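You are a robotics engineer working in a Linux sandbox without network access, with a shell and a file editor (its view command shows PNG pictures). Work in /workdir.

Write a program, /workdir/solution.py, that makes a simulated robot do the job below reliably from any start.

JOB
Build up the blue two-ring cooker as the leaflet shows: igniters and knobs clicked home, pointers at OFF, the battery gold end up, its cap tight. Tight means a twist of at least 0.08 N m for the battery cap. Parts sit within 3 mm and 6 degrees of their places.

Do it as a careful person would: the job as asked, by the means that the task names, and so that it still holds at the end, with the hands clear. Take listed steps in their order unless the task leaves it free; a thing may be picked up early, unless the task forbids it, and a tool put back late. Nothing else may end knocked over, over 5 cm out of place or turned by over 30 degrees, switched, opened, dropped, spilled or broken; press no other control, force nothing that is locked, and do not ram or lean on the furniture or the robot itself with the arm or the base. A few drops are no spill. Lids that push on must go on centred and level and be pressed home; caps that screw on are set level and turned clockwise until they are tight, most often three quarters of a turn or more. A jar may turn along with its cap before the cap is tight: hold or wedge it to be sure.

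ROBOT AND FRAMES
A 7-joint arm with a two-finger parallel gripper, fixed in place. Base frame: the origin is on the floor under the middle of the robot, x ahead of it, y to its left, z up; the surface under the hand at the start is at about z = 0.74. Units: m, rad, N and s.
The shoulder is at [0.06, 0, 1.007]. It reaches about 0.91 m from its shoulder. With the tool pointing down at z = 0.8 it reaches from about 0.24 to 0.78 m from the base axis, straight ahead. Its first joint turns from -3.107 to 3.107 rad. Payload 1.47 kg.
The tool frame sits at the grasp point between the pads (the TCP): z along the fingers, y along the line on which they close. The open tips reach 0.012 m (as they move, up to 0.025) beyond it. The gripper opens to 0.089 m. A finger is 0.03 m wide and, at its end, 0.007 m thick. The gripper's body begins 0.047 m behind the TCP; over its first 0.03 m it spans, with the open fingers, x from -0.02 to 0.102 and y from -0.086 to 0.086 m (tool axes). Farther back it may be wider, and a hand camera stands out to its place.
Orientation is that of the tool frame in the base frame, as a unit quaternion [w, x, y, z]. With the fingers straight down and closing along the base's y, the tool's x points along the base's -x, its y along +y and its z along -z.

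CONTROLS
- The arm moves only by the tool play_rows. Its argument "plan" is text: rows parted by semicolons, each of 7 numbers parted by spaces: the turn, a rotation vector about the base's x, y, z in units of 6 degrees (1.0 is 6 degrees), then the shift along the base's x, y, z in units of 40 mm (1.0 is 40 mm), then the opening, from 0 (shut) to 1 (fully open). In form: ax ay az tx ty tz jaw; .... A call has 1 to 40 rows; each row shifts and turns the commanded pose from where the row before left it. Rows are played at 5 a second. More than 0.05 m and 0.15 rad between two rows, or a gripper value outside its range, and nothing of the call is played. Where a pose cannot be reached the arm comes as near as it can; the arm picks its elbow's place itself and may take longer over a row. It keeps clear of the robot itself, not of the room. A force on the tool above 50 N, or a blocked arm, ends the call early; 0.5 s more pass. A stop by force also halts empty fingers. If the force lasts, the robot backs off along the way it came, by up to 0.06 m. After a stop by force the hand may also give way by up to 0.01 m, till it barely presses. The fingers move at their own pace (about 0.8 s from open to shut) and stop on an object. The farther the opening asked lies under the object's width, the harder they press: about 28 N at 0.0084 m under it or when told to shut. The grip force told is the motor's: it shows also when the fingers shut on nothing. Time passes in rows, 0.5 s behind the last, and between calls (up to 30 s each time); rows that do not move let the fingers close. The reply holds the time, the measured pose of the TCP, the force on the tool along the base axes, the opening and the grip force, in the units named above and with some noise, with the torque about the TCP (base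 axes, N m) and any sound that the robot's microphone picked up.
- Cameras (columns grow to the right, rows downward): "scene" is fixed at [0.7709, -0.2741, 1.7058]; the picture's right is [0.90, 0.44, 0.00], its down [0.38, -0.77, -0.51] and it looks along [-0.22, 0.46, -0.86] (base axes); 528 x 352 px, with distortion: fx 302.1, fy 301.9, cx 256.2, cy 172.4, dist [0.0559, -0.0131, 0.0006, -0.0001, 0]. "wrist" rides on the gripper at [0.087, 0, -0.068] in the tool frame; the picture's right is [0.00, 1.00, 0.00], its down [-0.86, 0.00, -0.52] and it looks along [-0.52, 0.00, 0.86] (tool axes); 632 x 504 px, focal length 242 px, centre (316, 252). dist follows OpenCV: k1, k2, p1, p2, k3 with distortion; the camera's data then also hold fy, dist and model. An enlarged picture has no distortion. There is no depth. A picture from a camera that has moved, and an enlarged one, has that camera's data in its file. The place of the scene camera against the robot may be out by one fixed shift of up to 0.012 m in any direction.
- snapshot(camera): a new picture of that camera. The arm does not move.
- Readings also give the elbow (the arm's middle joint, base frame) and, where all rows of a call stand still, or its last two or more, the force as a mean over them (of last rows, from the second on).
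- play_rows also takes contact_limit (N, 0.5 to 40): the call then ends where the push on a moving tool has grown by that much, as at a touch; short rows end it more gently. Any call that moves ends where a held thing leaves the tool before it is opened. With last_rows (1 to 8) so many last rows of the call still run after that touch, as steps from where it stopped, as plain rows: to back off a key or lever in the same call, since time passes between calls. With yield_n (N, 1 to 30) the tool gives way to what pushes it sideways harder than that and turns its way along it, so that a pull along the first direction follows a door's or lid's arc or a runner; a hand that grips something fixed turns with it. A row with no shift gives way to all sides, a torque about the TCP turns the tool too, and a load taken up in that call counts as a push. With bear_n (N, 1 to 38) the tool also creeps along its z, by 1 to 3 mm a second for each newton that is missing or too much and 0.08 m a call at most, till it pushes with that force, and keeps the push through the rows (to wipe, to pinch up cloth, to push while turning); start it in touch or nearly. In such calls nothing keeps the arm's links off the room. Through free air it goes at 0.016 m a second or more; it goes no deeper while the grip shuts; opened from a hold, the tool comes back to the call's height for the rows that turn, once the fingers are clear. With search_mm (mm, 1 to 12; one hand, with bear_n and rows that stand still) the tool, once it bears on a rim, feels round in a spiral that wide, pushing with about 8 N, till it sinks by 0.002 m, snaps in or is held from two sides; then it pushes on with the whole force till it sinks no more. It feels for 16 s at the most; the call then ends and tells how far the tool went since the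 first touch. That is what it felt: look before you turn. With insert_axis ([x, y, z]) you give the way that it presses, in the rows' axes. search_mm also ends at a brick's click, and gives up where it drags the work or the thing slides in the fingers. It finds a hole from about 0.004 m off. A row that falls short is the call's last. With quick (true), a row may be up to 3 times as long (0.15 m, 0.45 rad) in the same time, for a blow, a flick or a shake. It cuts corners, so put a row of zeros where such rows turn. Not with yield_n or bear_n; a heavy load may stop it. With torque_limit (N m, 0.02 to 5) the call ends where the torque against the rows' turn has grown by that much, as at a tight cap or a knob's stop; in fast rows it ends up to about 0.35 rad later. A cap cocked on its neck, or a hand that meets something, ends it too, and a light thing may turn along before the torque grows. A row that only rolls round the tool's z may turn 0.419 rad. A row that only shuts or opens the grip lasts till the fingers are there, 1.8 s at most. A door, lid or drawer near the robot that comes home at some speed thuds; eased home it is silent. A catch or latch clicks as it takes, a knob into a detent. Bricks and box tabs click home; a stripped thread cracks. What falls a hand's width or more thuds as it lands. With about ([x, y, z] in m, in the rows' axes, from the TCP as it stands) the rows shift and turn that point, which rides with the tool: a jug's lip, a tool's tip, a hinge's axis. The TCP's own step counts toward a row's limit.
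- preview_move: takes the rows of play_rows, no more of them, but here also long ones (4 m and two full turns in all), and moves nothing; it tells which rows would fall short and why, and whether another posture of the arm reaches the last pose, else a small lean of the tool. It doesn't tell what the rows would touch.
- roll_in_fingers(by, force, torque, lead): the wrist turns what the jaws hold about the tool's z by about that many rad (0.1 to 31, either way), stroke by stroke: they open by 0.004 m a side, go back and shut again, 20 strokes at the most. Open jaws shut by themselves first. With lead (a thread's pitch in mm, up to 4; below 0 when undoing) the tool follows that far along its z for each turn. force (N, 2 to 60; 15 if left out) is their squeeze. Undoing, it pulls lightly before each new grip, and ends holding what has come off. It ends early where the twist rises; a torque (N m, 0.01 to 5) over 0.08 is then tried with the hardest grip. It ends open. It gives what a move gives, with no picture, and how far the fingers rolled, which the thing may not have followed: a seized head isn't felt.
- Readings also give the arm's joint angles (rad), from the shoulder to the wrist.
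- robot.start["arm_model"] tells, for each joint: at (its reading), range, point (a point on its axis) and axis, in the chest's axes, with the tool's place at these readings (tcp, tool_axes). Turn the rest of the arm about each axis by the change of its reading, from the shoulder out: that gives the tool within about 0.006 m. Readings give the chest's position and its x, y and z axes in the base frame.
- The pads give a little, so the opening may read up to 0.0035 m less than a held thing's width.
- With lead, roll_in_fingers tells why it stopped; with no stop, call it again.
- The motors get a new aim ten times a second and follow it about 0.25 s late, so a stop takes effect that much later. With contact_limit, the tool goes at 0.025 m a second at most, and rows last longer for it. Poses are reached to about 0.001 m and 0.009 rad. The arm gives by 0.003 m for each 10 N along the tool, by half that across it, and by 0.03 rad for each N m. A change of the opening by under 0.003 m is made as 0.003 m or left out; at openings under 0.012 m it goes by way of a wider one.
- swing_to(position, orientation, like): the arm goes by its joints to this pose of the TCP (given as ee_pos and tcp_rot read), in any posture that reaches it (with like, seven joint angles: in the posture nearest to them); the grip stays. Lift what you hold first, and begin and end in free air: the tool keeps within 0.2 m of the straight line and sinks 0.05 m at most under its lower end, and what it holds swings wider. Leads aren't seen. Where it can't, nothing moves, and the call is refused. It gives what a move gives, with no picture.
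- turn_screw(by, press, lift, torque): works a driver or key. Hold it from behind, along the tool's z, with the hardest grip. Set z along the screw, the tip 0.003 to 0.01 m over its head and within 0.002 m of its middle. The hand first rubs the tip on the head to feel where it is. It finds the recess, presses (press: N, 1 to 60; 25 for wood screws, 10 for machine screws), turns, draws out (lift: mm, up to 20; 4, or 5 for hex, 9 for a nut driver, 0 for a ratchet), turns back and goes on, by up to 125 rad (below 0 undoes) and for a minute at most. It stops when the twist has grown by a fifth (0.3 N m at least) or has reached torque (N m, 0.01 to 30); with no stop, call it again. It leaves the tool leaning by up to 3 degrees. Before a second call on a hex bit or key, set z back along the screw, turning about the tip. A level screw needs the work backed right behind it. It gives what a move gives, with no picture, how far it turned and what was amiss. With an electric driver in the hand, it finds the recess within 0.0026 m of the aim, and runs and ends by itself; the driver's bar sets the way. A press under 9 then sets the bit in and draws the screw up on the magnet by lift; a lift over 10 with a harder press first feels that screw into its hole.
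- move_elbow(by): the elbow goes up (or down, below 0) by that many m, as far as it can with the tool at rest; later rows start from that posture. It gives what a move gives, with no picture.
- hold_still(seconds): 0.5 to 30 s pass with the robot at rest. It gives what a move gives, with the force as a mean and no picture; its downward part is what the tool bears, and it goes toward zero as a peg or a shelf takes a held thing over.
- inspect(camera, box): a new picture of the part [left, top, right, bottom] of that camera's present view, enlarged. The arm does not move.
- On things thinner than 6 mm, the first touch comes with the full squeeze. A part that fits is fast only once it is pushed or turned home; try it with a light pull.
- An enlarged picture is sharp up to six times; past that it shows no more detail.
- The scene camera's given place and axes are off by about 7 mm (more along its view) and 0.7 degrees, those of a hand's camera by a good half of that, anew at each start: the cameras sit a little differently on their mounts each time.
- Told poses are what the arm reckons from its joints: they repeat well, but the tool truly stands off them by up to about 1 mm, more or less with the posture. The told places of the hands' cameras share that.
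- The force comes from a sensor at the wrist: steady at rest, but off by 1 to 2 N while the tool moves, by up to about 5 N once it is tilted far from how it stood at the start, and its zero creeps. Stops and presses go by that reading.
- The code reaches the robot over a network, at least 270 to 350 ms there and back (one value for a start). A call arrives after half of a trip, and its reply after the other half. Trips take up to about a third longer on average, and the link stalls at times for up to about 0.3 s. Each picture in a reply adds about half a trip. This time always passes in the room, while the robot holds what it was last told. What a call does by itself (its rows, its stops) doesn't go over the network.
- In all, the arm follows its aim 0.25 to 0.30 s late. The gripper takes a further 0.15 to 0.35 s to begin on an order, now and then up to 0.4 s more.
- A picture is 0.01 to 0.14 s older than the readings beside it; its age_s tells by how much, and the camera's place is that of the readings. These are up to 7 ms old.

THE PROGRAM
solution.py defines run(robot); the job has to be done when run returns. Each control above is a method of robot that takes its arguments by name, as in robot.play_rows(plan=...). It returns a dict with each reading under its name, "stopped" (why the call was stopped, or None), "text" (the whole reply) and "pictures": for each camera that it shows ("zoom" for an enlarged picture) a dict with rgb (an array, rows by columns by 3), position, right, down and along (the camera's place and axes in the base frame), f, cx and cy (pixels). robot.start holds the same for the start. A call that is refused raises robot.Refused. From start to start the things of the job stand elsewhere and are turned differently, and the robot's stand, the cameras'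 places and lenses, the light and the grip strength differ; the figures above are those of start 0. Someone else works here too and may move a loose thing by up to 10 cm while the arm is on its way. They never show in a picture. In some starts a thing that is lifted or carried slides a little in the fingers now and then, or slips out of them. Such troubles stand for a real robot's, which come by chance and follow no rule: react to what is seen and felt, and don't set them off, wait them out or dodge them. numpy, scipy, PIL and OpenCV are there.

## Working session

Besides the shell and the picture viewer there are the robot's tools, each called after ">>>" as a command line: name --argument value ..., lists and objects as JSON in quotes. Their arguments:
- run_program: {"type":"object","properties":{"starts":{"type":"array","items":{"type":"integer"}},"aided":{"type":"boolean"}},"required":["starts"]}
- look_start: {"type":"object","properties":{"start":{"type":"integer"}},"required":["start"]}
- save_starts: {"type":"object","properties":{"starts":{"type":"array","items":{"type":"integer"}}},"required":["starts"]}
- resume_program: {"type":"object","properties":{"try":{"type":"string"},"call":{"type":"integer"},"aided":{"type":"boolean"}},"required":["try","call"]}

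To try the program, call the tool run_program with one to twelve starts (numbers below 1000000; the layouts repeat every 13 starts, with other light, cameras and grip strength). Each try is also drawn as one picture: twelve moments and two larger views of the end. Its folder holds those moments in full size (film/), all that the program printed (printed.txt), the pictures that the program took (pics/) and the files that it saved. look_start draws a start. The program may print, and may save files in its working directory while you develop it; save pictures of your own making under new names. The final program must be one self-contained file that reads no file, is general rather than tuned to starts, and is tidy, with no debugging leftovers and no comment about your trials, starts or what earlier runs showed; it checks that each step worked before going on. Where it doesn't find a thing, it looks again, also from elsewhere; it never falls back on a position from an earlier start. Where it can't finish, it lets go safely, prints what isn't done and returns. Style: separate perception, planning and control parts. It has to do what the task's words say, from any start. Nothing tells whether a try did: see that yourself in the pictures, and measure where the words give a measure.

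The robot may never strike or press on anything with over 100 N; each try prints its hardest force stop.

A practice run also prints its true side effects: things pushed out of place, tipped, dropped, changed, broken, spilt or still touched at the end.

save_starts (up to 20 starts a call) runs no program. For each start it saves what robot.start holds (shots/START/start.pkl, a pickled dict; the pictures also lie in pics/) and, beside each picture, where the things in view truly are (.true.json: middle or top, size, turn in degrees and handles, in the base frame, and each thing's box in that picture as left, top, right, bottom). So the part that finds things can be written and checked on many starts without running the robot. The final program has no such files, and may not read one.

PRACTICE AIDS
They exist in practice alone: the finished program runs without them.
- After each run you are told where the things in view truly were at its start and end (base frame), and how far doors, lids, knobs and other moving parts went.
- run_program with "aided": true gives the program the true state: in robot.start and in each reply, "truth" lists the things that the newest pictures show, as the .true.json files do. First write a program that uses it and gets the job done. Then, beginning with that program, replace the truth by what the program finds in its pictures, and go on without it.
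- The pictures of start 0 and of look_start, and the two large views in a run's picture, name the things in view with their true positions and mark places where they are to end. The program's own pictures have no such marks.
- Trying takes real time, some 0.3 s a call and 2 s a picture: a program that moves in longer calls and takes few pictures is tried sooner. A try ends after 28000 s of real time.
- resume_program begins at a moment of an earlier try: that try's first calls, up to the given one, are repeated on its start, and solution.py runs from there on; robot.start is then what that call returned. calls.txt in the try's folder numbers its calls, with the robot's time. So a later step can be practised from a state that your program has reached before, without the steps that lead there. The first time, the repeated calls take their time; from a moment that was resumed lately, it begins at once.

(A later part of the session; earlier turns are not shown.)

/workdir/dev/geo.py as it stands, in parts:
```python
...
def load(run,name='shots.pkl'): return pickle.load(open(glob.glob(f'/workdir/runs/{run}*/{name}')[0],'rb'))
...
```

```bash
cd /workdir; ls; ls dev src runs; cat src/00_base.py; cat src/10_models.py; cat dev/build.py
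```

```text
dev
pics
runs
shots
solution.py
src
start0
dev:
a.png
b.png
build.py
cams004.pkl
core.py
e1.py
e2.py
e3.py
e4.py
e5.py
e6.py
geo.py
h004.npy
lib0.py
meas.py
mont.py
scenes.png
sv.py
wrists.png
wrists2.png

runs:
002_start1
003_start1
004_start1
005_start1
006_start1
007_start1
008_start1

src:
00_base.py
10_models.py
"""Builds up the two-ring cooker in the order of its leaflet.

Sections: geometry, models of the things, perception, planning, control, and the job itself.
Lengths are in metres and poses are 4 x 4 matrices; only the tables of shapes are in millimetres.
"""
from dataclasses import dataclass, field

import cv2
import numpy as np
from numpy.lib.stride_tricks import sliding_window_view
from scipy.optimize import least_squares
from scipy.spatial.transform import Rotation

MM = 0.001
DEG = np.pi / 180
X, Y, Z = np.eye(3)
TABLE_HEIGHT = 0.74


class Trouble(Exception):
    """A step did not work out; the message tells what was seen or felt."""


# ======================================================================================
# Geometry
# ======================================================================================

def turn(vector):
    return Rotation.from_rotvec(vector).as_matrix()


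def turn_vector(matrix):
    return Rotation.from_matrix(matrix).as_rotvec()


def pose(position=(0, 0, 0), rotation=None):
    result = np.eye(4)
    result[:3, 3] = position
    if rotation is not None:
        result[:3, :3] = rotation
    return result


def inverse(frame):
    return pose(-frame[:3, :3].T @ frame[:3, 3], frame[:3, :3].T)


def apply(frame, points):
    return np.asarray(points) @ frame[:3, :3].T + frame[:3, 3]


def shifted(frame, offset):
    return pose(frame[:3, 3] + offset, frame[:3, :3])


def nudge(step):
    """The pose of a step given as a shift followed by a rotation vector."""
    return pose(step[:3], turn(step[3:6]))


def unit(vector):
    return vector / (np.linalg.norm(vector, axis=-1, keepdims=True) + 1e-12)


def angle_between(a, b):
    return np.arccos(np.clip(np.sum(unit(a) * unit(b), axis=-1), -1, 1))


def level_direction(azimuth):
    return np.array([np.cos(azimuth), np.sin(azimuth), 0.0])


def shortest_turn(a, b):
    """The smallest rotation that takes direction a to direction b."""
    axis = np.cross(a, b)
    if np.linalg.norm(axis) < 1e-9:
        axis = np.cross(a, X if abs(a[0]) < 0.9 else Y)
    return turn(unit(axis) * angle_between(a, b))


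def spaced(low, high, step):
    return np.linspace(low, high, max(2, int(np.ceil(abs(high - low) / step)) + 1))


def around(count):
    return np.arange(count) * 2 * np.pi / count


def grid(*axes):
    return np.stack(np.meshgrid(*axes, indexing="ij"), -1).reshape(-1, len(axes))


def box_surface(low, high, step):
    points = grid(*[spaced(a, b, step) for a, b in zip(low, high)])
    return points[(np.isclose(points, low) | np.isclose(points, high)).any(1)]


def round_kernel(radius):
    return cv2.getStructuringElement(cv2.MORPH_ELLIPSE, (2 * radius + 1, 2 * radius + 1))


FINGERS_DOWN = np.diag([-1.0, 1.0, -1.0])


# ======================================================================================
# Models: the parts, the cooker and the hand
# ======================================================================================

class Shape:
    """A solid: a (radius, height) profile turned about z, with bars and painted lines on it."""

    CELL = 0.1 * MM

    def __init__(self, profile, bars=(), lines=()):
        self.profile = np.array(profile, float) * MM
        self.bars = np.array(bars, float).reshape(-1, 2, 3) * MM
        self.lines = np.concatenate([np.array(lines, float).reshape(-1, 2, 3) * MM, self._bar_edges()])
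        self.radius = self.profile[:, 0].max()
        self.height = max([self.profile[:, 1].max(), *self.bars[:, 1, 2]])
        self.middle = Z * self.height / 2
        self.size = np.hypot(2 * self.radius, self.height)
        self.grain = float(np.clip(self.size / 70, 0.4 * MM, 1.2 * MM))
        self.cloud = self._surface(self.grain)
        self.sparse = self._surface(max(2 * MM, self.size / 30))
        self._section = self._draw_section()
        self._steps = np.r_[np.arange(0.4, 2.1, 0.4) * MM, spaced(2.5 * MM, self.size, self.size / 45)]

    def _bar_edges(self):
        edges = []
        for bar in self.bars:
            corners = grid(*bar.T)
            edges += [(a, b) for i, a in enumerate(corners) for b in corners[:i] if np.sum(a != b) == 1]
        return np.array(edges).reshape(-1, 2, 3)

    def _surface(self, step):
        points = [box_surface(low, high, step) for low, high in self.bars]
        for a, b in zip(self.profile, np.roll(self.profile, -1, 0)):
            for share in np.linspace(0, 1, int(np.linalg.norm(b - a) / step) + 1, endpoint=False):
                radius, height = a + share * (b - a)
                angles = around(int(2 * np.pi * radius / step) + 1)
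                points.append(np.c_[radius * np.cos(angles), radius * np.sin(angles), 0 * angles + height])
        return np.vstack(points)

    def _draw_section(self):
        section = np.zeros((int(self.height / self.CELL) + 12, int(self.radius / self.CELL) + 6), np.uint8)
        cv2.fillPoly(section, [np.round(self.profile / self.CELL + [0, 5]).astype(np.int32)], 1)
        return cv2.erode(section, np.ones((5, 5)), borderValue=1) > 0

    def contains(self, points):
        rows, columns = self._section.shape
        row = np.clip(points[..., 2] / self.CELL + 5.5, 0, rows - 1).astype(int)
        column = np.minimum(np.hypot(points[..., 0], points[..., 1]) / self.CELL + 0.5, columns - 1).astype(int)
        inside = self._section[row, column]
        for low, high in self.bars + np.array([[0.2 * MM], [-0.2 * MM]]):
            within = np.ones_like(inside)
            for axis in range(3):
                within &= (points[..., axis] > low[axis]) & (points[..., axis] < high[axis])
            inside |= within
        return inside

    def outline(self, eye, step):
        """Points and tangents of the creases and contours that are seen from the eye."""
        points, tangents = [], []
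        lines = list(self.lines)
        distance, azimuth = np.hypot(eye[0], eye[1]), np.arctan2(eye[1], eye[0])
        for (radius, height), (next_radius, next_height) in zip(self.profile, np.roll(self.profile, -1, 0)):
            if radius == 0:
                continue
            angles = around(int(2 * np.pi * radius / step) + 4)
            points.append(np.c_[radius * np.cos(angles), radius * np.sin(angles), 0 * angles + height])
            tangents.append(np.c_[-np.sin(angles), np.cos(angles), 0 * angles])
            if next_radius == radius and next_height > height and distance > radius:
                for side in (1, -1):
                    foot = radius * level_direction(azimuth + side * np.arccos(radius / distance))
                    lines.append((foot + Z * height, foot + Z * next_height))
        for a, b in lines:
            count = int(np.linalg.norm(b - a) / step) + 1
            points.append(a + np.outer((np.arange(count) + 0.5) / count, b - a))
            tangents.append(np.tile(unit(b - a), (count, 1)))
        points, tangents = np.vstack(points), np.vstack(tangents)
        rays = unit(eye - points)
        seen = ~self.contains(points[:, None] + rays[:, None] * self._steps[:, None]).any(1)
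        seen &= np.linalg.norm(np.cross(rays, tangents), axis=1) > 0.25
        return points[seen], tangents[seen]


def crown_shape(radius):
    recess, spigot = radius - 6, radius - 7.4
    return Shape([(8.8, 0), (spigot, 0), (spigot, 6), (radius, 6), (radius, 18), (recess + 1, 18),
                  (recess, 17), (recess, 11.6), (8.8, 11.6)])


def burner_cap_shape(radius):
    spigot = radius - 6.4
    return Shape([(0, 0), (spigot, 0), (spigot, 6), (radius, 6), (radius, 13.3), (0, 14.2)])


def support_shape():
    bars = []
    for quarter in range(4):
        for bar in ([(67, -2.5, 10), (73, 2.5, 43)], [(34, -2.5, 43), (73, 2.5, 55)]):
            bars.append(np.sort(np.round(bar @ turn(Z * quarter * np.pi / 2).T, 3), axis=0))
    return Shape([(66.3, 0), (73, 0), (73, 10), (66.3, 10)], bars)


def cup_shape(radius):
    return Shape([(0, 0), (radius, 0), (radius, 12), (radius - 3.1, 12), (radius - 4.1, 11), (radius - 4.1, 0.1),
                  (4, 0.1), (4, 6.5), (2.5, 8), (0, 8)])


IGNITER_SHAPE = Shape([(0, 0), (1.7, 0), (2.5, 0.8), (2.5, 7.5), (4.5, 7.5), (4.5, 24.6), (3.5, 25.6),
                       (1.25, 25.6), (1.25, 29), (0, 29)])
TUBE_SHAPE = Shape([(5.4, 0), (8, 0), (8, 22), (5.4, 22), (4.4, 21), (4.4, 1)])
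BATTERY_SHAPE = Shape([(0, 0), (7.1, 0), (7.1, 35.6), (7.1, 48.6), (2.65, 48.8), (2.65, 50), (0, 50)])
BATTERY_CAP_SHAPE = Shape([(12.3, 0), (14.8, 0), (14.8, 24), (8.2, 24.5), (8.2, 26.7), (0, 27), (0, 22),
                           (11.2, 22), (11.2, 1)])
KNOB_SHAPE = Shape([(3.5, 0), (17, 0), (17, 7), (0, 7), (0, 6), (3.5, 6)], [[(-15.7, -5.3, 7), (15.7, 5.3, 21.8)]],
                   [[(3, side, 22), (15, side, 22)] for side in (-1.3, 1.3)]
                   + [[(end, -1.3, 22), (end, 1.3, 22)] for end in (3, 15)])
SOCKET_SHAPE = Shape([(0, 0), (6, 0), (6, 8), (3.7, 8), (2.7, 7), (2.7, 0.1), (0, 0.1)])
SPINDLE_SHAPE = Shape([(0, 0), (3, 0), (3, 11), (2, 12), (0, 12)])
WELL_SHAPE = Shape([(7.7, 0), (10.9, 0), (10.9, 12), (8.95, 12), (7.7, 10.75)])
DISC_SHAPE = Shape([(0, 0), (65, 0), (62, 3.5), (0, 3.5)])

# The cooker's frame lies on its panel midway between the spindles: x to the small ring, y to the back.
PANEL_DOTS = np.array([(-112.65, 0.8, 0.1), (-105.6, -20.9, 0.1), (56.4, 0.8, 0.1), (63.45, -20.9, 0.1)]) * MM
BURNERS = np.array([(-84.5, 121.7, 5.1), (84.5, 121.7, 5.1)]) * MM
SOCKETS = np.array([(-46.8, 121.7, 5.1), (53.8, 121.7, 5.1)]) * MM
SPINDLES = np.array([(-84.5, 0, 0), (84.5, 0, 0)]) * MM
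WELL = np.array([0, 5.0, 0]) * MM
PLATE_LEVEL, BOARD_LEVEL, TABLE_LEVEL = 1.6 * MM, -52.5 * MM, -64.5 * MM
BODY_OUTLINE = np.array([(-172, -31), (172, 205)]) * MM
BOARD_OUTLINE = np.array([(-430, -97.2), (430, 222.8)]) * MM
CUP_SHAPES = (cup_shape(26.1), cup_shape(19.1))
FIXTURES = ([(shape, at) for shape, at in zip(CUP_SHAPES, BURNERS)] + [(WELL_SHAPE, WELL)]
            + [(SOCKET_SHAPE, at) for at in SOCKETS] + [(SPINDLE_SHAPE, at) for at in SPINDLES]
            + [(DISC_SHAPE, at - Z * DISC_SHAPE.height) for at in BURNERS])


class Hand:
    """The gripper with its camera, in the tool frame."""

    OPEN = 88.8 * MM
    HALF_WIDTH = 16.5 * MM
    CORNER = 4 * MM
    THICKNESS = 6.5 * MM
    BODY = np.array([[(-28, -54, -85), (28, 54, -49)], [(-40, -52, -210), (40, 52, -85)],
                     [(-62, -21, -130), (-35, 21, -80)], [(74, -17, -110), (114, 17, -66)],
                     [(35, -8, -135), (80, 8, -92)]]) * MM

    @staticmethod
    def reach(gap):
        """How far the fingertips stand beyond the TCP; they swing on links."""
        return np.sqrt((54 * MM) ** 2 - (gap / 2 - 9.5 * MM) ** 2) - 28.9 * MM

    @classmethod
    def finger_boxes(cls, gap):
        """Plate, rib and links of both fingers."""
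        inner, outer, tip = gap / 2, gap / 2 + cls.THICKNESS, cls.reach(gap)
        right = np.array([[(-cls.HALF_WIDTH, inner, tip - 42 * MM), (cls.HALF_WIDTH, outer, tip)],
                          [(-8.5 * MM, outer, tip - 42 * MM), (8.5 * MM, outer + 6 * MM, tip - 9 * MM)],
                          [(-15 * MM, inner, -60 * MM), (15 * MM, outer + 12 * MM, tip - 40 * MM)],
                          [(-9 * MM, outer, -80 * MM), (9 * MM, outer + 46 * MM - 0.13 * gap, tip - 55 * MM)]])
        return np.concatenate([right, np.sort(right * [1, -1, 1], axis=1)])

    @classmethod
    def finger_points(cls, gap):
        """Points on the outer ends of the fingers, whose corners are rounded."""
        boxes = cls.finger_boxes(gap)
        points = np.vstack([box_surface(low, high, 3.3 * MM) for low, high in boxes[[0, 1, 4, 5]]])
        centres = np.c_[np.sign(points[:, 0]) * (cls.HALF_WIDTH - cls.CORNER), points[:, 1],
                        np.full(len(points), cls.reach(gap) - cls.CORNER)]
        corner = (abs(points[:, 0]) > abs(centres[:, 0])) & (points[:, 2] > centres[:, 2])
        points[corner] = centres[corner] + cls.CORNER * unit(points[corner] - centres[corner])
        rim = (abs(points[:, 0]) > cls.HALF_WIDTH - 1e-6) | corner | (points[:, 2] > cls.reach(gap) - 14 * MM)
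        return points[rim]

    @classmethod
    def body_points(cls, gap):
        boxes = np.concatenate([cls.BODY, cls.finger_boxes(gap)[[2, 3, 6, 7]]])
        return np.vstack([box_surface(low, high, 16 * MM) for low, high in boxes])

    @classmethod
    def hides(cls, eye, points, gap, margin):
        """Which of the points the fingers or the palm hide from the eye."""
        boxes = np.concatenate([cls.finger_boxes(gap), cls.BODY[:1]]) + np.array([[-margin], [margin]])
        rays = points - eye
        shares = (boxes[:, :, None] - eye) / np.where(abs(rays) < 1e-9, 1e-9, rays)
        enter, leave = shares.min(1).max(-1), shares.max(1).min(-1)
        return ((enter < leave) & (enter < 1) & (leave > 0)).any(0)


import sys,glob
src=''.join(open(f).read() for f in sorted(glob.glob('/workdir/src/*.py')))
open('/workdir/dev/core.py','w').write(src)
for f in sys.argv[1:]: src+='\n\n'+open(f).read()
open('/workdir/solution.py','w').write(src.rstrip()+'\n')
compile(src,'solution.py','exec'); print('built',src.count('\n'),'lines')
```

```bash
cd /workdir; cat dev/lib0.py; cat dev/geo.py; cat dev/sv.py; cat dev/mont.py
```

```text
import numpy as np, pickle, time
from scipy.spatial.transform import Rotation as Rot
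np.set_printoptions(precision=4, suppress=True, linewidth=160)
def q2R(q): return Rot.from_quat([q[1],q[2],q[3],q[0]]).as_matrix()
def R2q(R):
    q=Rot.from_matrix(R).as_quat(); return [float(q[3]),float(q[0]),float(q[1]),float(q[2])]
def Rz(a): return Rot.from_rotvec([0,0,a]).as_matrix()
def Ry(a): return Rot.from_rotvec([0,a,0]).as_matrix()
def Rx(a): return Rot.from_rotvec([a,0,0]).as_matrix()
DOWN=np.diag([-1.,1,-1])
D=np.pi/180
def tool(yaw,pitch=0): return Rz(yaw)@Ry(-pitch)@DOWN   # pitch>0: fingers point outwards along heading
class A:
    def __init__(s,robot):
        s.r=robot; s.jaw=1.0; s.upd(robot.start); s.log=[]
        c=robot.start['pictures']['wrist']
        s.cp=s.R.T@(np.array(c['position'])-s.p); s.cR=s.R.T@np.array([c['right'],c['down'],c['along']]).T
    def upd(s,r):
        if 'ee_pos' in r:
            s.last=r; s.p=np.array(r['ee_pos']); s.R=q2R(r['tcp_rot'])
        return r
    def rows(s,p,R,jaw=None,step=0.04,ang=0.13,hold=0):
        if jaw is None: jaw=s.jaw
        d=np.array(p)-s.p; w=Rot.from_matrix(R@s.R.T).as_rotvec()
        n=max(1,int(np.ceil(max(np.linalg.norm(d)/step,np.linalg.norm(w)/ang))))
        row=' '.join('%.5f'%v for v in [*(w/n/(6*D)),*(d/n/0.04),jaw])
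        return [row]*n+['0 0 0 0 0 0 %.4f'%jaw]*hold
    def move(s,p,R=None,jaw=None,step=0.04,ang=0.13,hold=0,**k):
        if R is None: R=s.R
        rows=s.rows(p,R,jaw,step,ang,hold)
        if jaw is not None: s.jaw=jaw
        for i in range(0,len(rows),40):
            r=s.upd(s.r.play_rows(plan=';'.join(rows[i:i+40]),**k))
        return r
    def cam_pose(s,target,dist,R):
        look=R@s.cR[:,2]
        return np.array(target)-look*dist-R@s.cp
    def zoom(s,pt,size,tag=None):
        cR=s.R@s.cR; cp=s.p+s.R@s.cp
        x=cR.T@(np.array(pt)-cp); u=316+242.5*x[0]/x[2]; v=252+242.5*x[1]/x[2]; h=242.5*size/2/x[2]
        r=s.r.inspect(camera='wrist',box=[int(max(0,u-h)),int(max(0,v-h*.8)),int(min(632,u+h)),int(min(504,v+h*.8))])
        return r
class Kin:
    def __init__(s,start):
        m=start['arm_model']; s.at=np.array(m['at']); s.rng=np.array(m['range'])
        o=np.array(start['chest position']); C=np.array(start['chest axes']).T
        s.pt=np.array(m['point'])@C.T+o; s.ax=np.array(m['axis'])@C.T; s.ax/=np.linalg.norm(s.ax,axis=1)[:,None]
        s.p0=C@np.array(m['tcp'])+o; s.R0=Rot.from_matrix(C@np.array(m['tool_axes']).T).as_matrix()
    def fk(s,q):
        R=np.eye(3); t=np.zeros(3); P=[];Ax=[]
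        Rs=Rot.from_rotvec(s.ax*(np.array(q)-s.at)[:,None]).as_matrix()
        for i in range(7):
            P.append(R@s.pt[i]+t); Ax.append(R@s.ax[i])
            t=t+R@(s.pt[i]-Rs[i]@s.pt[i]); R=R@Rs[i]
        return R@s.p0+t,R@s.R0,np.array(P),np.array(Ax)
    def ik(s,p,R,q0,pref=None,it=80):
        q=np.array(q0,float)
        for k in range(it):
            fp,fR,P,Ax=s.fk(q)
            e=np.r_[p-fp,0.3*Rot.from_matrix(R@fR.T).as_rotvec()]
            J=np.vstack([np.cross(Ax,fp-P).T,0.3*Ax.T])
            Ji=J.T@np.linalg.inv(J@J.T+1e-4*np.eye(6))
            dq=Ji@e
            if k<it-15:
                g=np.zeros(7); g[2]=-q[2]*0.3
                dq+=(np.eye(7)-Ji@J)@g
            elif np.linalg.norm(e)<1e-5: break
            q=np.clip(q+dq*min(1,0.4/(np.abs(dq).max()+1e-9)),s.rng[:,0]+.03,s.rng[:,1]-.03)
        return q,np.linalg.norm(e)
    def best(s,p,R):
        az=np.arctan2(p[1],p[0]-.06); out=[]
        for r in (-2.4,-.8,.8,2.4):
            q,e=s.ik(p,R,[az,0.3,0,1.5,0,1.3,r]); out.append((e>1e-3,abs(q[2])+abs(q[4])+.1*abs(q[6])+100*e,e,q))
        out.sort(key=lambda t:t[:2]); return out[0][3],out[0][2]
def swing(a,p,R):
    if not hasattr(a,'k'): a.k=Kin(a.r.start)
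    q,e=a.k.best(np.array(p),R)
    if e>1e-3: print('unreach',p,e); return None
    try: r=a.upd(a.r.swing_to(position=[float(v) for v in p],orientation=R2q(R),like=[float(v) for v in q]))
    except a.r.Refused as ex: print('refused',ex); return None
    print('swing',q,np.array(r['joint angles']),a.p-p,r['clock'],r['stopped'])
    return r
def look(a,pt,dist,az,el,roll=0):
    """camera at azimuth az, elevation el from the point; camera side up"""
    d=-np.array([np.cos(az)*np.cos(el),np.sin(az)*np.cos(el),np.sin(el)])
    right=np.array([np.sin(az),-np.cos(az),0.]); down=np.cross(d,right)
    cR=np.array([right,down,d]).T@Rz(roll)
    R=cR@a.cR.T; R=Rot.from_matrix(R).as_matrix()
    return np.array(pt)-d*dist-R@a.cp,R
def go(a,p,R):
    if not hasattr(a,'k'): a.k=Kin(a.r.start)
    q,e=a.k.best(np.array(p),R)
    if e>1e-3: print('unreach',p,e); return None
    if a.p[2]<0.95: a.move([a.p[0],a.p[1],0.97])
    hi=np.array([p[0],p[1],max(p[2],0.97)])
    q2,e=a.k.best(hi,R)
    try: a.upd(a.r.swing_to(position=[float(v) for v in hi],orientation=R2q(R),like=[float(v) for v in q2]))
    except a.r.Refused as ex: print('refused',ex); return None
    r=a.move(p,R,hold=1)

    return r
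import numpy as np, cv2, pickle, glob, sys
from scipy.spatial.transform import Rotation as Rot
from scipy.optimize import least_squares
from scipy import ndimage as ndi
np.set_printoptions(precision=4, suppress=True, linewidth=160)
def load(run,name='shots.pkl'): return pickle.load(open(glob.glob(f'/workdir/runs/{run}*/{name}')[0],'rb'))
class Cam:
    def __init__(s,pic,h=np.zeros(7)):
        R=Rot.from_matrix(np.array([pic['right'],pic['down'],pic['along']]).T).as_matrix()
        s.p=np.array(pic['position'])+R@h[:3]; s.R=R@Rot.from_rotvec(h[3:6]).as_matrix()
        s.f=pic['f']*(1+(h[6] if len(h)>6 else 0)); s.c=np.array([pic['cx'],pic['cy']])-.5; s.rgb=pic['rgb']
    def proj(s,X):
        x=(np.asarray(X)-s.p)@s.R; return s.f*x[...,:2]/x[...,2:]+s.c
    def ray(s,uv):
        uv=np.asarray(uv,float); d=np.concatenate([(uv-s.c)/s.f,np.ones(uv.shape[:-1]+(1,))],-1)@s.R.T; return d
    def plane(s,uv,z):
        d=s.ray(uv); return s.p+d*((z-s.p[2])/d[...,2:])
def dots(rgb):
    im=rgb.astype(np.float32); r=im[...,0]
    bg=cv2.morphologyEx(r,cv2.MORPH_OPEN,cv2.getStructuringElement(cv2.MORPH_ELLIPSE,(81,81)))
    m=((r-bg)>60).astype(np.uint8); out=[]
    cs,_=cv2.findContours(m,cv2.RETR_EXTERNAL,cv2.CHAIN_APPROX_NONE)
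    for c in cs:
        if len(c)<14: continue
        (x,y),(A,B),t=cv2.fitEllipse(c); ar=cv2.contourArea(c)
        if not .93<ar/(np.pi*A*B/4+1e-9)<1.05: continue
        mk=np.zeros_like(m); cv2.drawContours(mk,[c],-1,1,-1)
        if m[mk>0].mean()<.98: continue
        if c.min()<3 or c[...,0].max()>628 or c[...,1].max()>500: continue
        inn=im[cv2.erode(mk,np.ones((3,3)))>0]; 
        if len(inn)<3: continue
        inn=np.median(inn,0); d=cv2.dilate(mk,np.ones((7,7))); ring=np.median(im[(cv2.dilate(mk,np.ones((11,11)))>0)&(d==0)],0)
        if inn[2]<.8*inn[0] or ring[2]<1.3*ring[0]: continue
        w=np.clip((r-ring[0])/(inn[0]-ring[0]),0,1); w=np.clip((w-.25)*2,0,1)*d
        yy,xx=np.indices(w.shape); out.append(((w*xx).sum()/w.sum(),(w*yy).sum()/w.sum(),max(A,B)))
    return out
import sys; sys.path.insert(0,'dev')
from geo import *
from mont import mont
S=load(sys.argv[1])['shots']; tags=sys.argv[2].split(',')
ids=[i for t in tags for i,s in enumerate(S) if s['tag']==t or t==str(i)]
def g(im): return (255*(im/255.)**float(sys.argv[5] if len(sys.argv)>5 else 1)).astype(np.uint8)
mont([g(S[i]['pic']['rgb'][...,::-1]) for i in ids],int(sys.argv[3]),'dev/a.png',float(sys.argv[4]),[f"{i} {S[i]['tag']}" for i in ids])
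import sys,cv2,glob,numpy as np
def mont(ims,c,out,scale=1,labels=None):
    h=max(i.shape[0] for i in ims); w=max(i.shape[1] for i in ims)
    l=[cv2.copyMakeBorder(i,0,h-i.shape[0],0,w-i.shape[1],cv2.BORDER_CONSTANT) for i in ims]
    if scale!=1: l=[cv2.resize(i,None,fx=scale,fy=scale,interpolation=cv2.INTER_AREA if scale<1 else cv2.INTER_CUBIC) for i in l]
    if labels:
        for i,t in zip(l,labels): cv2.putText(i,str(t),(3,14),0,.5,(0,0,0),3); cv2.putText(i,str(t),(3,14),0,.5,(0,255,255),1)
    while len(l)%c: l.append(np.zeros_like(l[0]))
    cv2.imwrite(out,np.vstack([np.hstack(l[i:i+c]) for i in range(0,len(l),c)]))
if __name__=='__main__':
    d=sys.argv[1]; idx=sys.argv[2]; c=int(sys.argv[3]); sc=float(sys.argv[4]) if len(sys.argv)>4 else 1
    ids=[]
    for t in idx.split(','):
        if '-' in t: a,b=t.split('-'); ids+=range(int(a),int(b)+1)
        else: ids.append(int(t))
    d=glob.glob(f'runs/{d}*')[0]
    fs=[f for i in ids for f in sorted(glob.glob(f'{d}/pics/{i:03d}_*.png'))]
    mont([cv2.imread(f) for f in fs],c,'dev/a.png',sc,[f.split('/')[-1][:-4] for f in fs])
```

```bash
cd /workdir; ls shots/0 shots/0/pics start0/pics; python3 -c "
import json
t=json.load(open('shots/1/pics/000_scene.true.json')) if __import__('os').path.exists('shots/1/pics/000_scene.true.json') else None
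print(json.dumps(t)[:3000])
"
```

```text
shots/0:
pics
start.pkl

shots/0/pics:
000_scene.json
000_scene.png
000_scene.true.json
000_wrist.json
000_wrist.png
000_wrist.true.json

start0/pics:
000_scene.json
000_scene.png
000_wrist.json
000_wrist.png
{"time_s": 0.0, "things": [{"name": "mixing tube", "centre": [0.419, 0.469, 0.763], "size": [0.016, 0.016, 0.022], "yaw": 104.0, "tilt": 0, "foot_top_z": [0.752, 0.774], "box": [225, 101, 231, 106]}, {"name": "large burner crown", "centre": [0.146, 0.447, 0.761], "size": [0.058, 0.058, 0.018], "yaw": -64.0, "tilt": 0, "foot_top_z": [0.752, 0.77], "box": [126, 101, 147, 118]}, {"name": "large burner cap", "centre": [0.257, 0.426, 0.759], "size": [0.058, 0.058, 0.014], "yaw": -45.0, "tilt": 0, "foot_top_z": [0.752, 0.766], "box": [163, 107, 183, 123]}, {"name": "round pan support", "centre": [0.273, 0.625, 0.778], "size": [0.146, 0.146, 0.055], "yaw": -108.0, "tilt": 9, "foot_top_z": [0.735, 0.821], "box": [161, 52, 209, 88]}, {"name": "mixing tube", "centre": [0.701, -0.105, 0.763], "size": [0.016, 0.016, 0.022], "yaw": 59.0, "tilt": 0, "foot_top_z": [0.752, 0.774], "box": [342, 277, 351, 289]}, {"name": "small burner crown", "centre": [0.663, -0.149, 0.755], "size": [0.044, 0.044, 0.018], "yaw": 36.0, "tilt": 35, "foot_top_z": [0.734, 0.776], "box": [319, 294, 342, 316]}, {"name": "small burner cap", "centre": [0.61, 0.031, 0.759], "size": [0.044, 0.044, 0.014], "yaw": -9.0, "tilt": 0, "foot_top_z": [0.752, 0.766], "box": [290, 220, 309, 238]}, {"name": "round pan support", "centre": [0.837, 0.132, 0.779], "size": [0.146, 0.146, 0.055], "yaw": -96.0, "tilt": 0, "foot_top_z": [0.752, 0.807], "box": [357, 166, 419, 222]}, {"name": "igniter battery", "centre": [0.342, 0.24, 0.777], "size": [0.014, 0.014, 0.05], "yaw": -2.0, "tilt":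 0, "foot_top_z": [0.752, 0.802], "box": [191, 150, 198, 167]}, {"name": "spark igniter", "centre": [0.233, 0.362, 0.756], "size": [0.009, 0.009, 0.026], "yaw": 2.0, "tilt": 90, "foot_top_z": [0.751, 0.762], "box": [160, 127, 164, 136]}, {"name": "control knob", "centre": [0.256, 0.281, 0.763], "size": [0.034, 0.034, 0.022], "yaw": -3.0, "tilt": 0, "foot_top_z": [0.752, 0.774], "box": [160, 144, 173, 158]}, {"name": "spark igniter", "centre": [0.518, 0.001, 0.744], "size": [0.009, 0.009, 0.026], "yaw": -35.0, "tilt": 90, "foot_top_z": [0.74, 0.749], "box": [255, 239, 266, 247]}, {"name": "control knob", "centre": [0.47, 0.047, 0.759], "size": [0.034, 0.034, 0.022], "yaw": 147.0, "tilt": 36, "foot_top_z": [0.738, 0.78], "box": [235, 216, 250, 231]}, {"name": "battery cap", "centre": [0.41, 0.069, 0.754], "size": [0.03, 0.03, 0.027], "yaw": 145.0, "tilt": 90, "foot_top_z": [0.733, 0.775], "box": [210, 208, 225, 224]}, {"name": "two-ring cooker body", "centre": [0.52, 0.28, 0.786], "size": [0.344, 0.248, 0.069], "yaw": -45.0, "tilt": 0, "foot_top_z": [0.752, 0.821], "box": [186, 93, 338, 213]}, {"name": "birch plywood board", "centre": [0.499, 0.258, 0.753], "size": [0.86, 0.32, 0.026], "yaw": -45.0, "tilt": 0, "foot_top_z": [0.74, 0.766], "box": [118, 67, 423, 309]}]}
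```

View /workdir/dev/scenes.png

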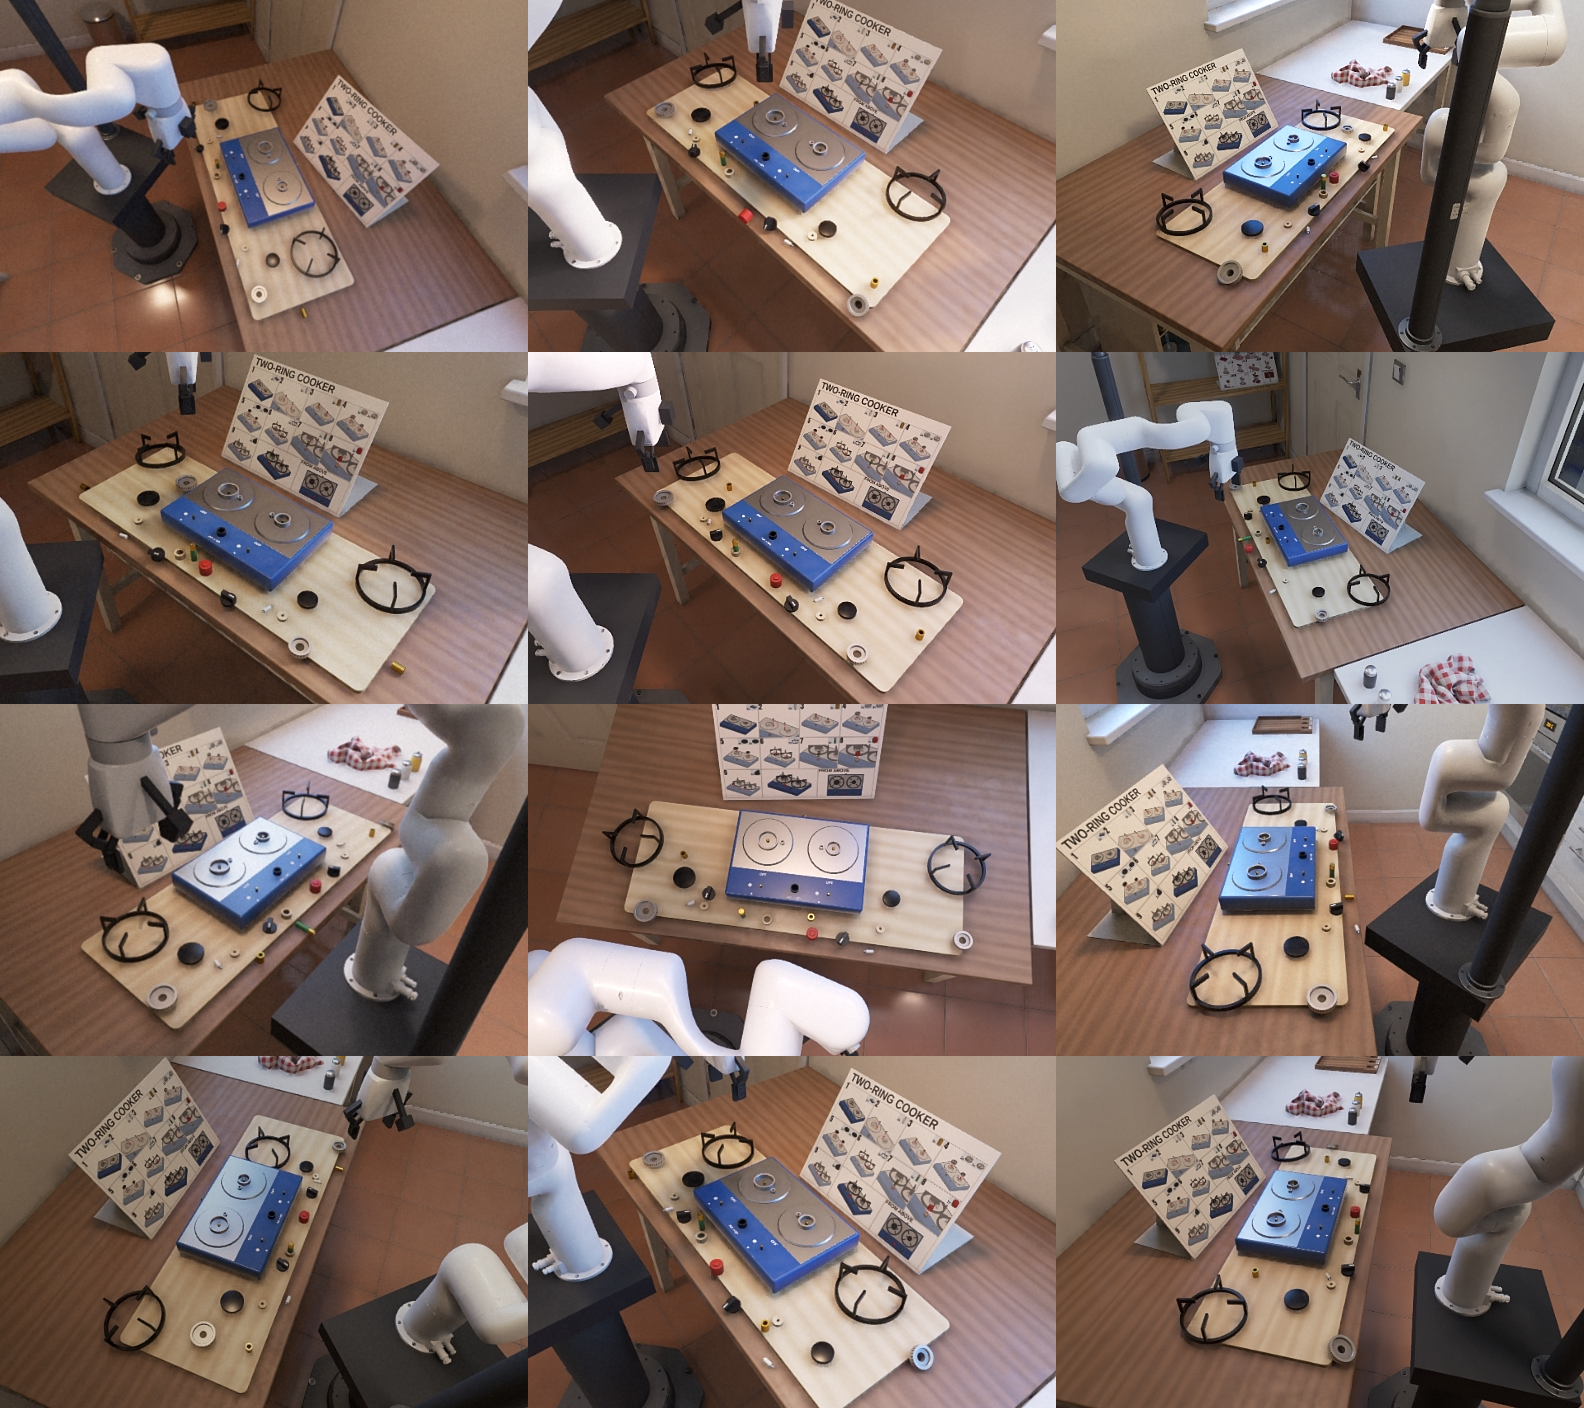

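```bash
cd /workdir; cat > dev/truth.py <<'E'
import json,glob,numpy as np
def things(s):
    d={}
    out=[]
    for f in sorted(glob.glob(f'/workdir/shots/{s}/pics/*.true.json')):
        for t in json.load(open(f))['things']:
            k=(t['name'],tuple(t['centre']))
            if k not in d: d[k]=1; out.append(t)
    return out
def cooker(s):
    c=[t for t in things(s) if 'cooker' in t['name']][0]
    a=np.radians(c['yaw']); R=np.array([[np.cos(a),-np.sin(a),0],[np.sin(a),np.cos(a),0],[0,0,1]])
    T=np.eye(4); T[:3,:3]=R; T[:3,3]=np.array([*c['centre'][:2],0.8045])-R@[0,.0933,0]
    return T
if __name__=='__main__':
    ab={'mixing tube':'tu','large burner crown':'CR','small burner crown':'cr','large burner cap':'CA','small burner cap':'ca','round pan support':'su','igniter battery':'ba','spark igniter':'ig','control knob':'kn','battery cap':'bc'}
    for s in range(13):
        T=cooker(s); Ti=np.linalg.inv(T)
        print(s,'origin',T[:2,3].round(3),'yaw',round(np.degrees(np.arctan2(T[1,0],T[0,0]))),'base in cooker',(Ti@[0.06,0,0,1])[:2].round(2))
        l=[]
        for t in sorted(things(s),key=lambda t:t['name']):
            if t['name'] in ab:
                p=(Ti@[*t['centre'],1])[:3]*1000
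                l.append(f"{ab[t['name']]}({p[0]:.0f},{p[1]:.0f},{t['centre'][2]*1000-740:.0f})t{t['tilt']}")
        print('   ',' '.join(l))
E
python3 dev/truth.py; python3 -c "
import pickle
s=pickle.load(open('/workdir/shots/0/start.pkl','rb'))
print(s.keys()); print(s['arm_model']); print({k:(v if k!='rgb' else v.shape) for k,v in s['pictures']['scene'].items()}); print({k:(v if k!='rgb' else v.shape) for k,v in s['pictures']['wrist'].items()})"
```

```text
0 origin [0.49  0.179] yaw -45 base in cooker [-0.18 -0.43]
    bc(66,-89,26)t0 kn(-203,-107,19)t41 kn(144,-107,19)t41 ba(-98,-60,37)t0 CA(-290,10,19)t0 CR(-400,-9,21)t0 tu(454,42,8)t90 su(-370,223,37)t8 su(310,140,39)t0 ca(290,10,19)t0 cr(369,-62,21)t0 ig(-233,-15,16)t90 ig(262,-94,16)t90
1 origin [0.454 0.214] yaw -45 base in cooker [-0.13 -0.43]
    bc(71,-134,14)t90 kn(-187,-93,23)t0 kn(129,-107,19)t36 ba(-98,-61,37)t0 CA(-289,11,19)t0 CR(-383,-53,21)t0 tu(-205,156,23)t0 tu(400,-51,23)t0 su(-419,163,38)t9 su(329,213,39)t0 ca(240,-19,19)t0 cr(404,-109,15)t35 ig(-261,-52,16)t90 ig(196,-105,4)t90
dict_keys(['stopped', 'text', 'clock', 'ee_pos', 'tcp_rot', 'ft_force', 'ft_torque', 'finger_gap', 'grasp_force', 'joint angles', 'elbow', 'chest position', 'chest axes', 'pictures', 'arm_model'])
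{'at': [1.36275, -0.83182, -0.77824, 2.19911, -0.54542, 1.60082, -2.38307], 'range': [[-3.05433, 3.05433], [-2.02458, 2.05949], [-3.05433, 3.05433], [-0.05236, 3.15905], [-3.05433, 3.05433], [-1.65806, 3.10669], [-3.05433, 3.05433]], 'point': [[0.06, 0.0, 0.0], [0.06, 0.0, 0.0], [0.0153, -0.2119, 0.1974], [0.0565, -0.1949, 0.225], [0.3313, 0.01, 0.3015], [0.3313, 0.01, 0.3015], [0.3864, 0.0623, 0.2044]], 'axis': [[0.0, 0.0, 1.0], [-0.9784, 0.2065, 0.0], [-0.1526, -0.7232, 0.6736], [-0.5992, 0.6097, 0.5189], [0.7256, 0.6875, 0.03], [-0.6878, 0.7259, 0.0004], [-0.0004, 0.0003, -1.0]], 'slides': [False, False, False, False, False, False, False], 'tcp': [0.3864, 0.0624, 0.0547], 'tool_axes': [[-1.0, 0.0, 0.0004], [0.0, 1.0, 0.0003], [-0.0004, 0.0003, -1.0]]}
{'position': array([ 0.7709, -0.2741,  1.7058]), 'right': array([0.8994, 0.4371, 0.    ]), 'down': array([ 0.3754, -0.7725, -0.5122]), 'along': array([-0.2239,  0.4607, -0.8589]), 'f': 302.1, 'cx': 256.2, 'cy': 172.4, 'fy': 301.9, 'dist': array([ 0.0559, -0.0131,  0.0006, -0.0001,  0.    ]), 'model': 'radial', 'age_s': 0.016, 'rgb': (352, 528, 3)}
{'position': array([0.2998, 0.0629, 1.1298]), 'right': array([-8.e-04,  1.e+00,  7.e-04]), 'down': array([8.564e-01, 3.000e-04, 5.163e-01]), 'along': array([ 0.5163,  0.001 , -0.8564]), 'f': 242.5, 'cx': 316.0, 'cy': 252.0, 'age_s': 0.022, 'rgb': (504, 632, 3)}Traceback (most recent call last):
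  File "/workdir/dev/truth.py", line 18, in <module>
    T=cooker(s); Ti=np.linalg.inv(T)
  File "/workdir/dev/truth.py", line 11, in cooker
    c=[t for t in things(s) if 'cooker' in t['name']][0]
      ~~~~~~~~~~~~~~~~~~~~~~~~~~~~~~~~~~~~~~~~~~~~~~~^^^
IndexError: list index out of range
```

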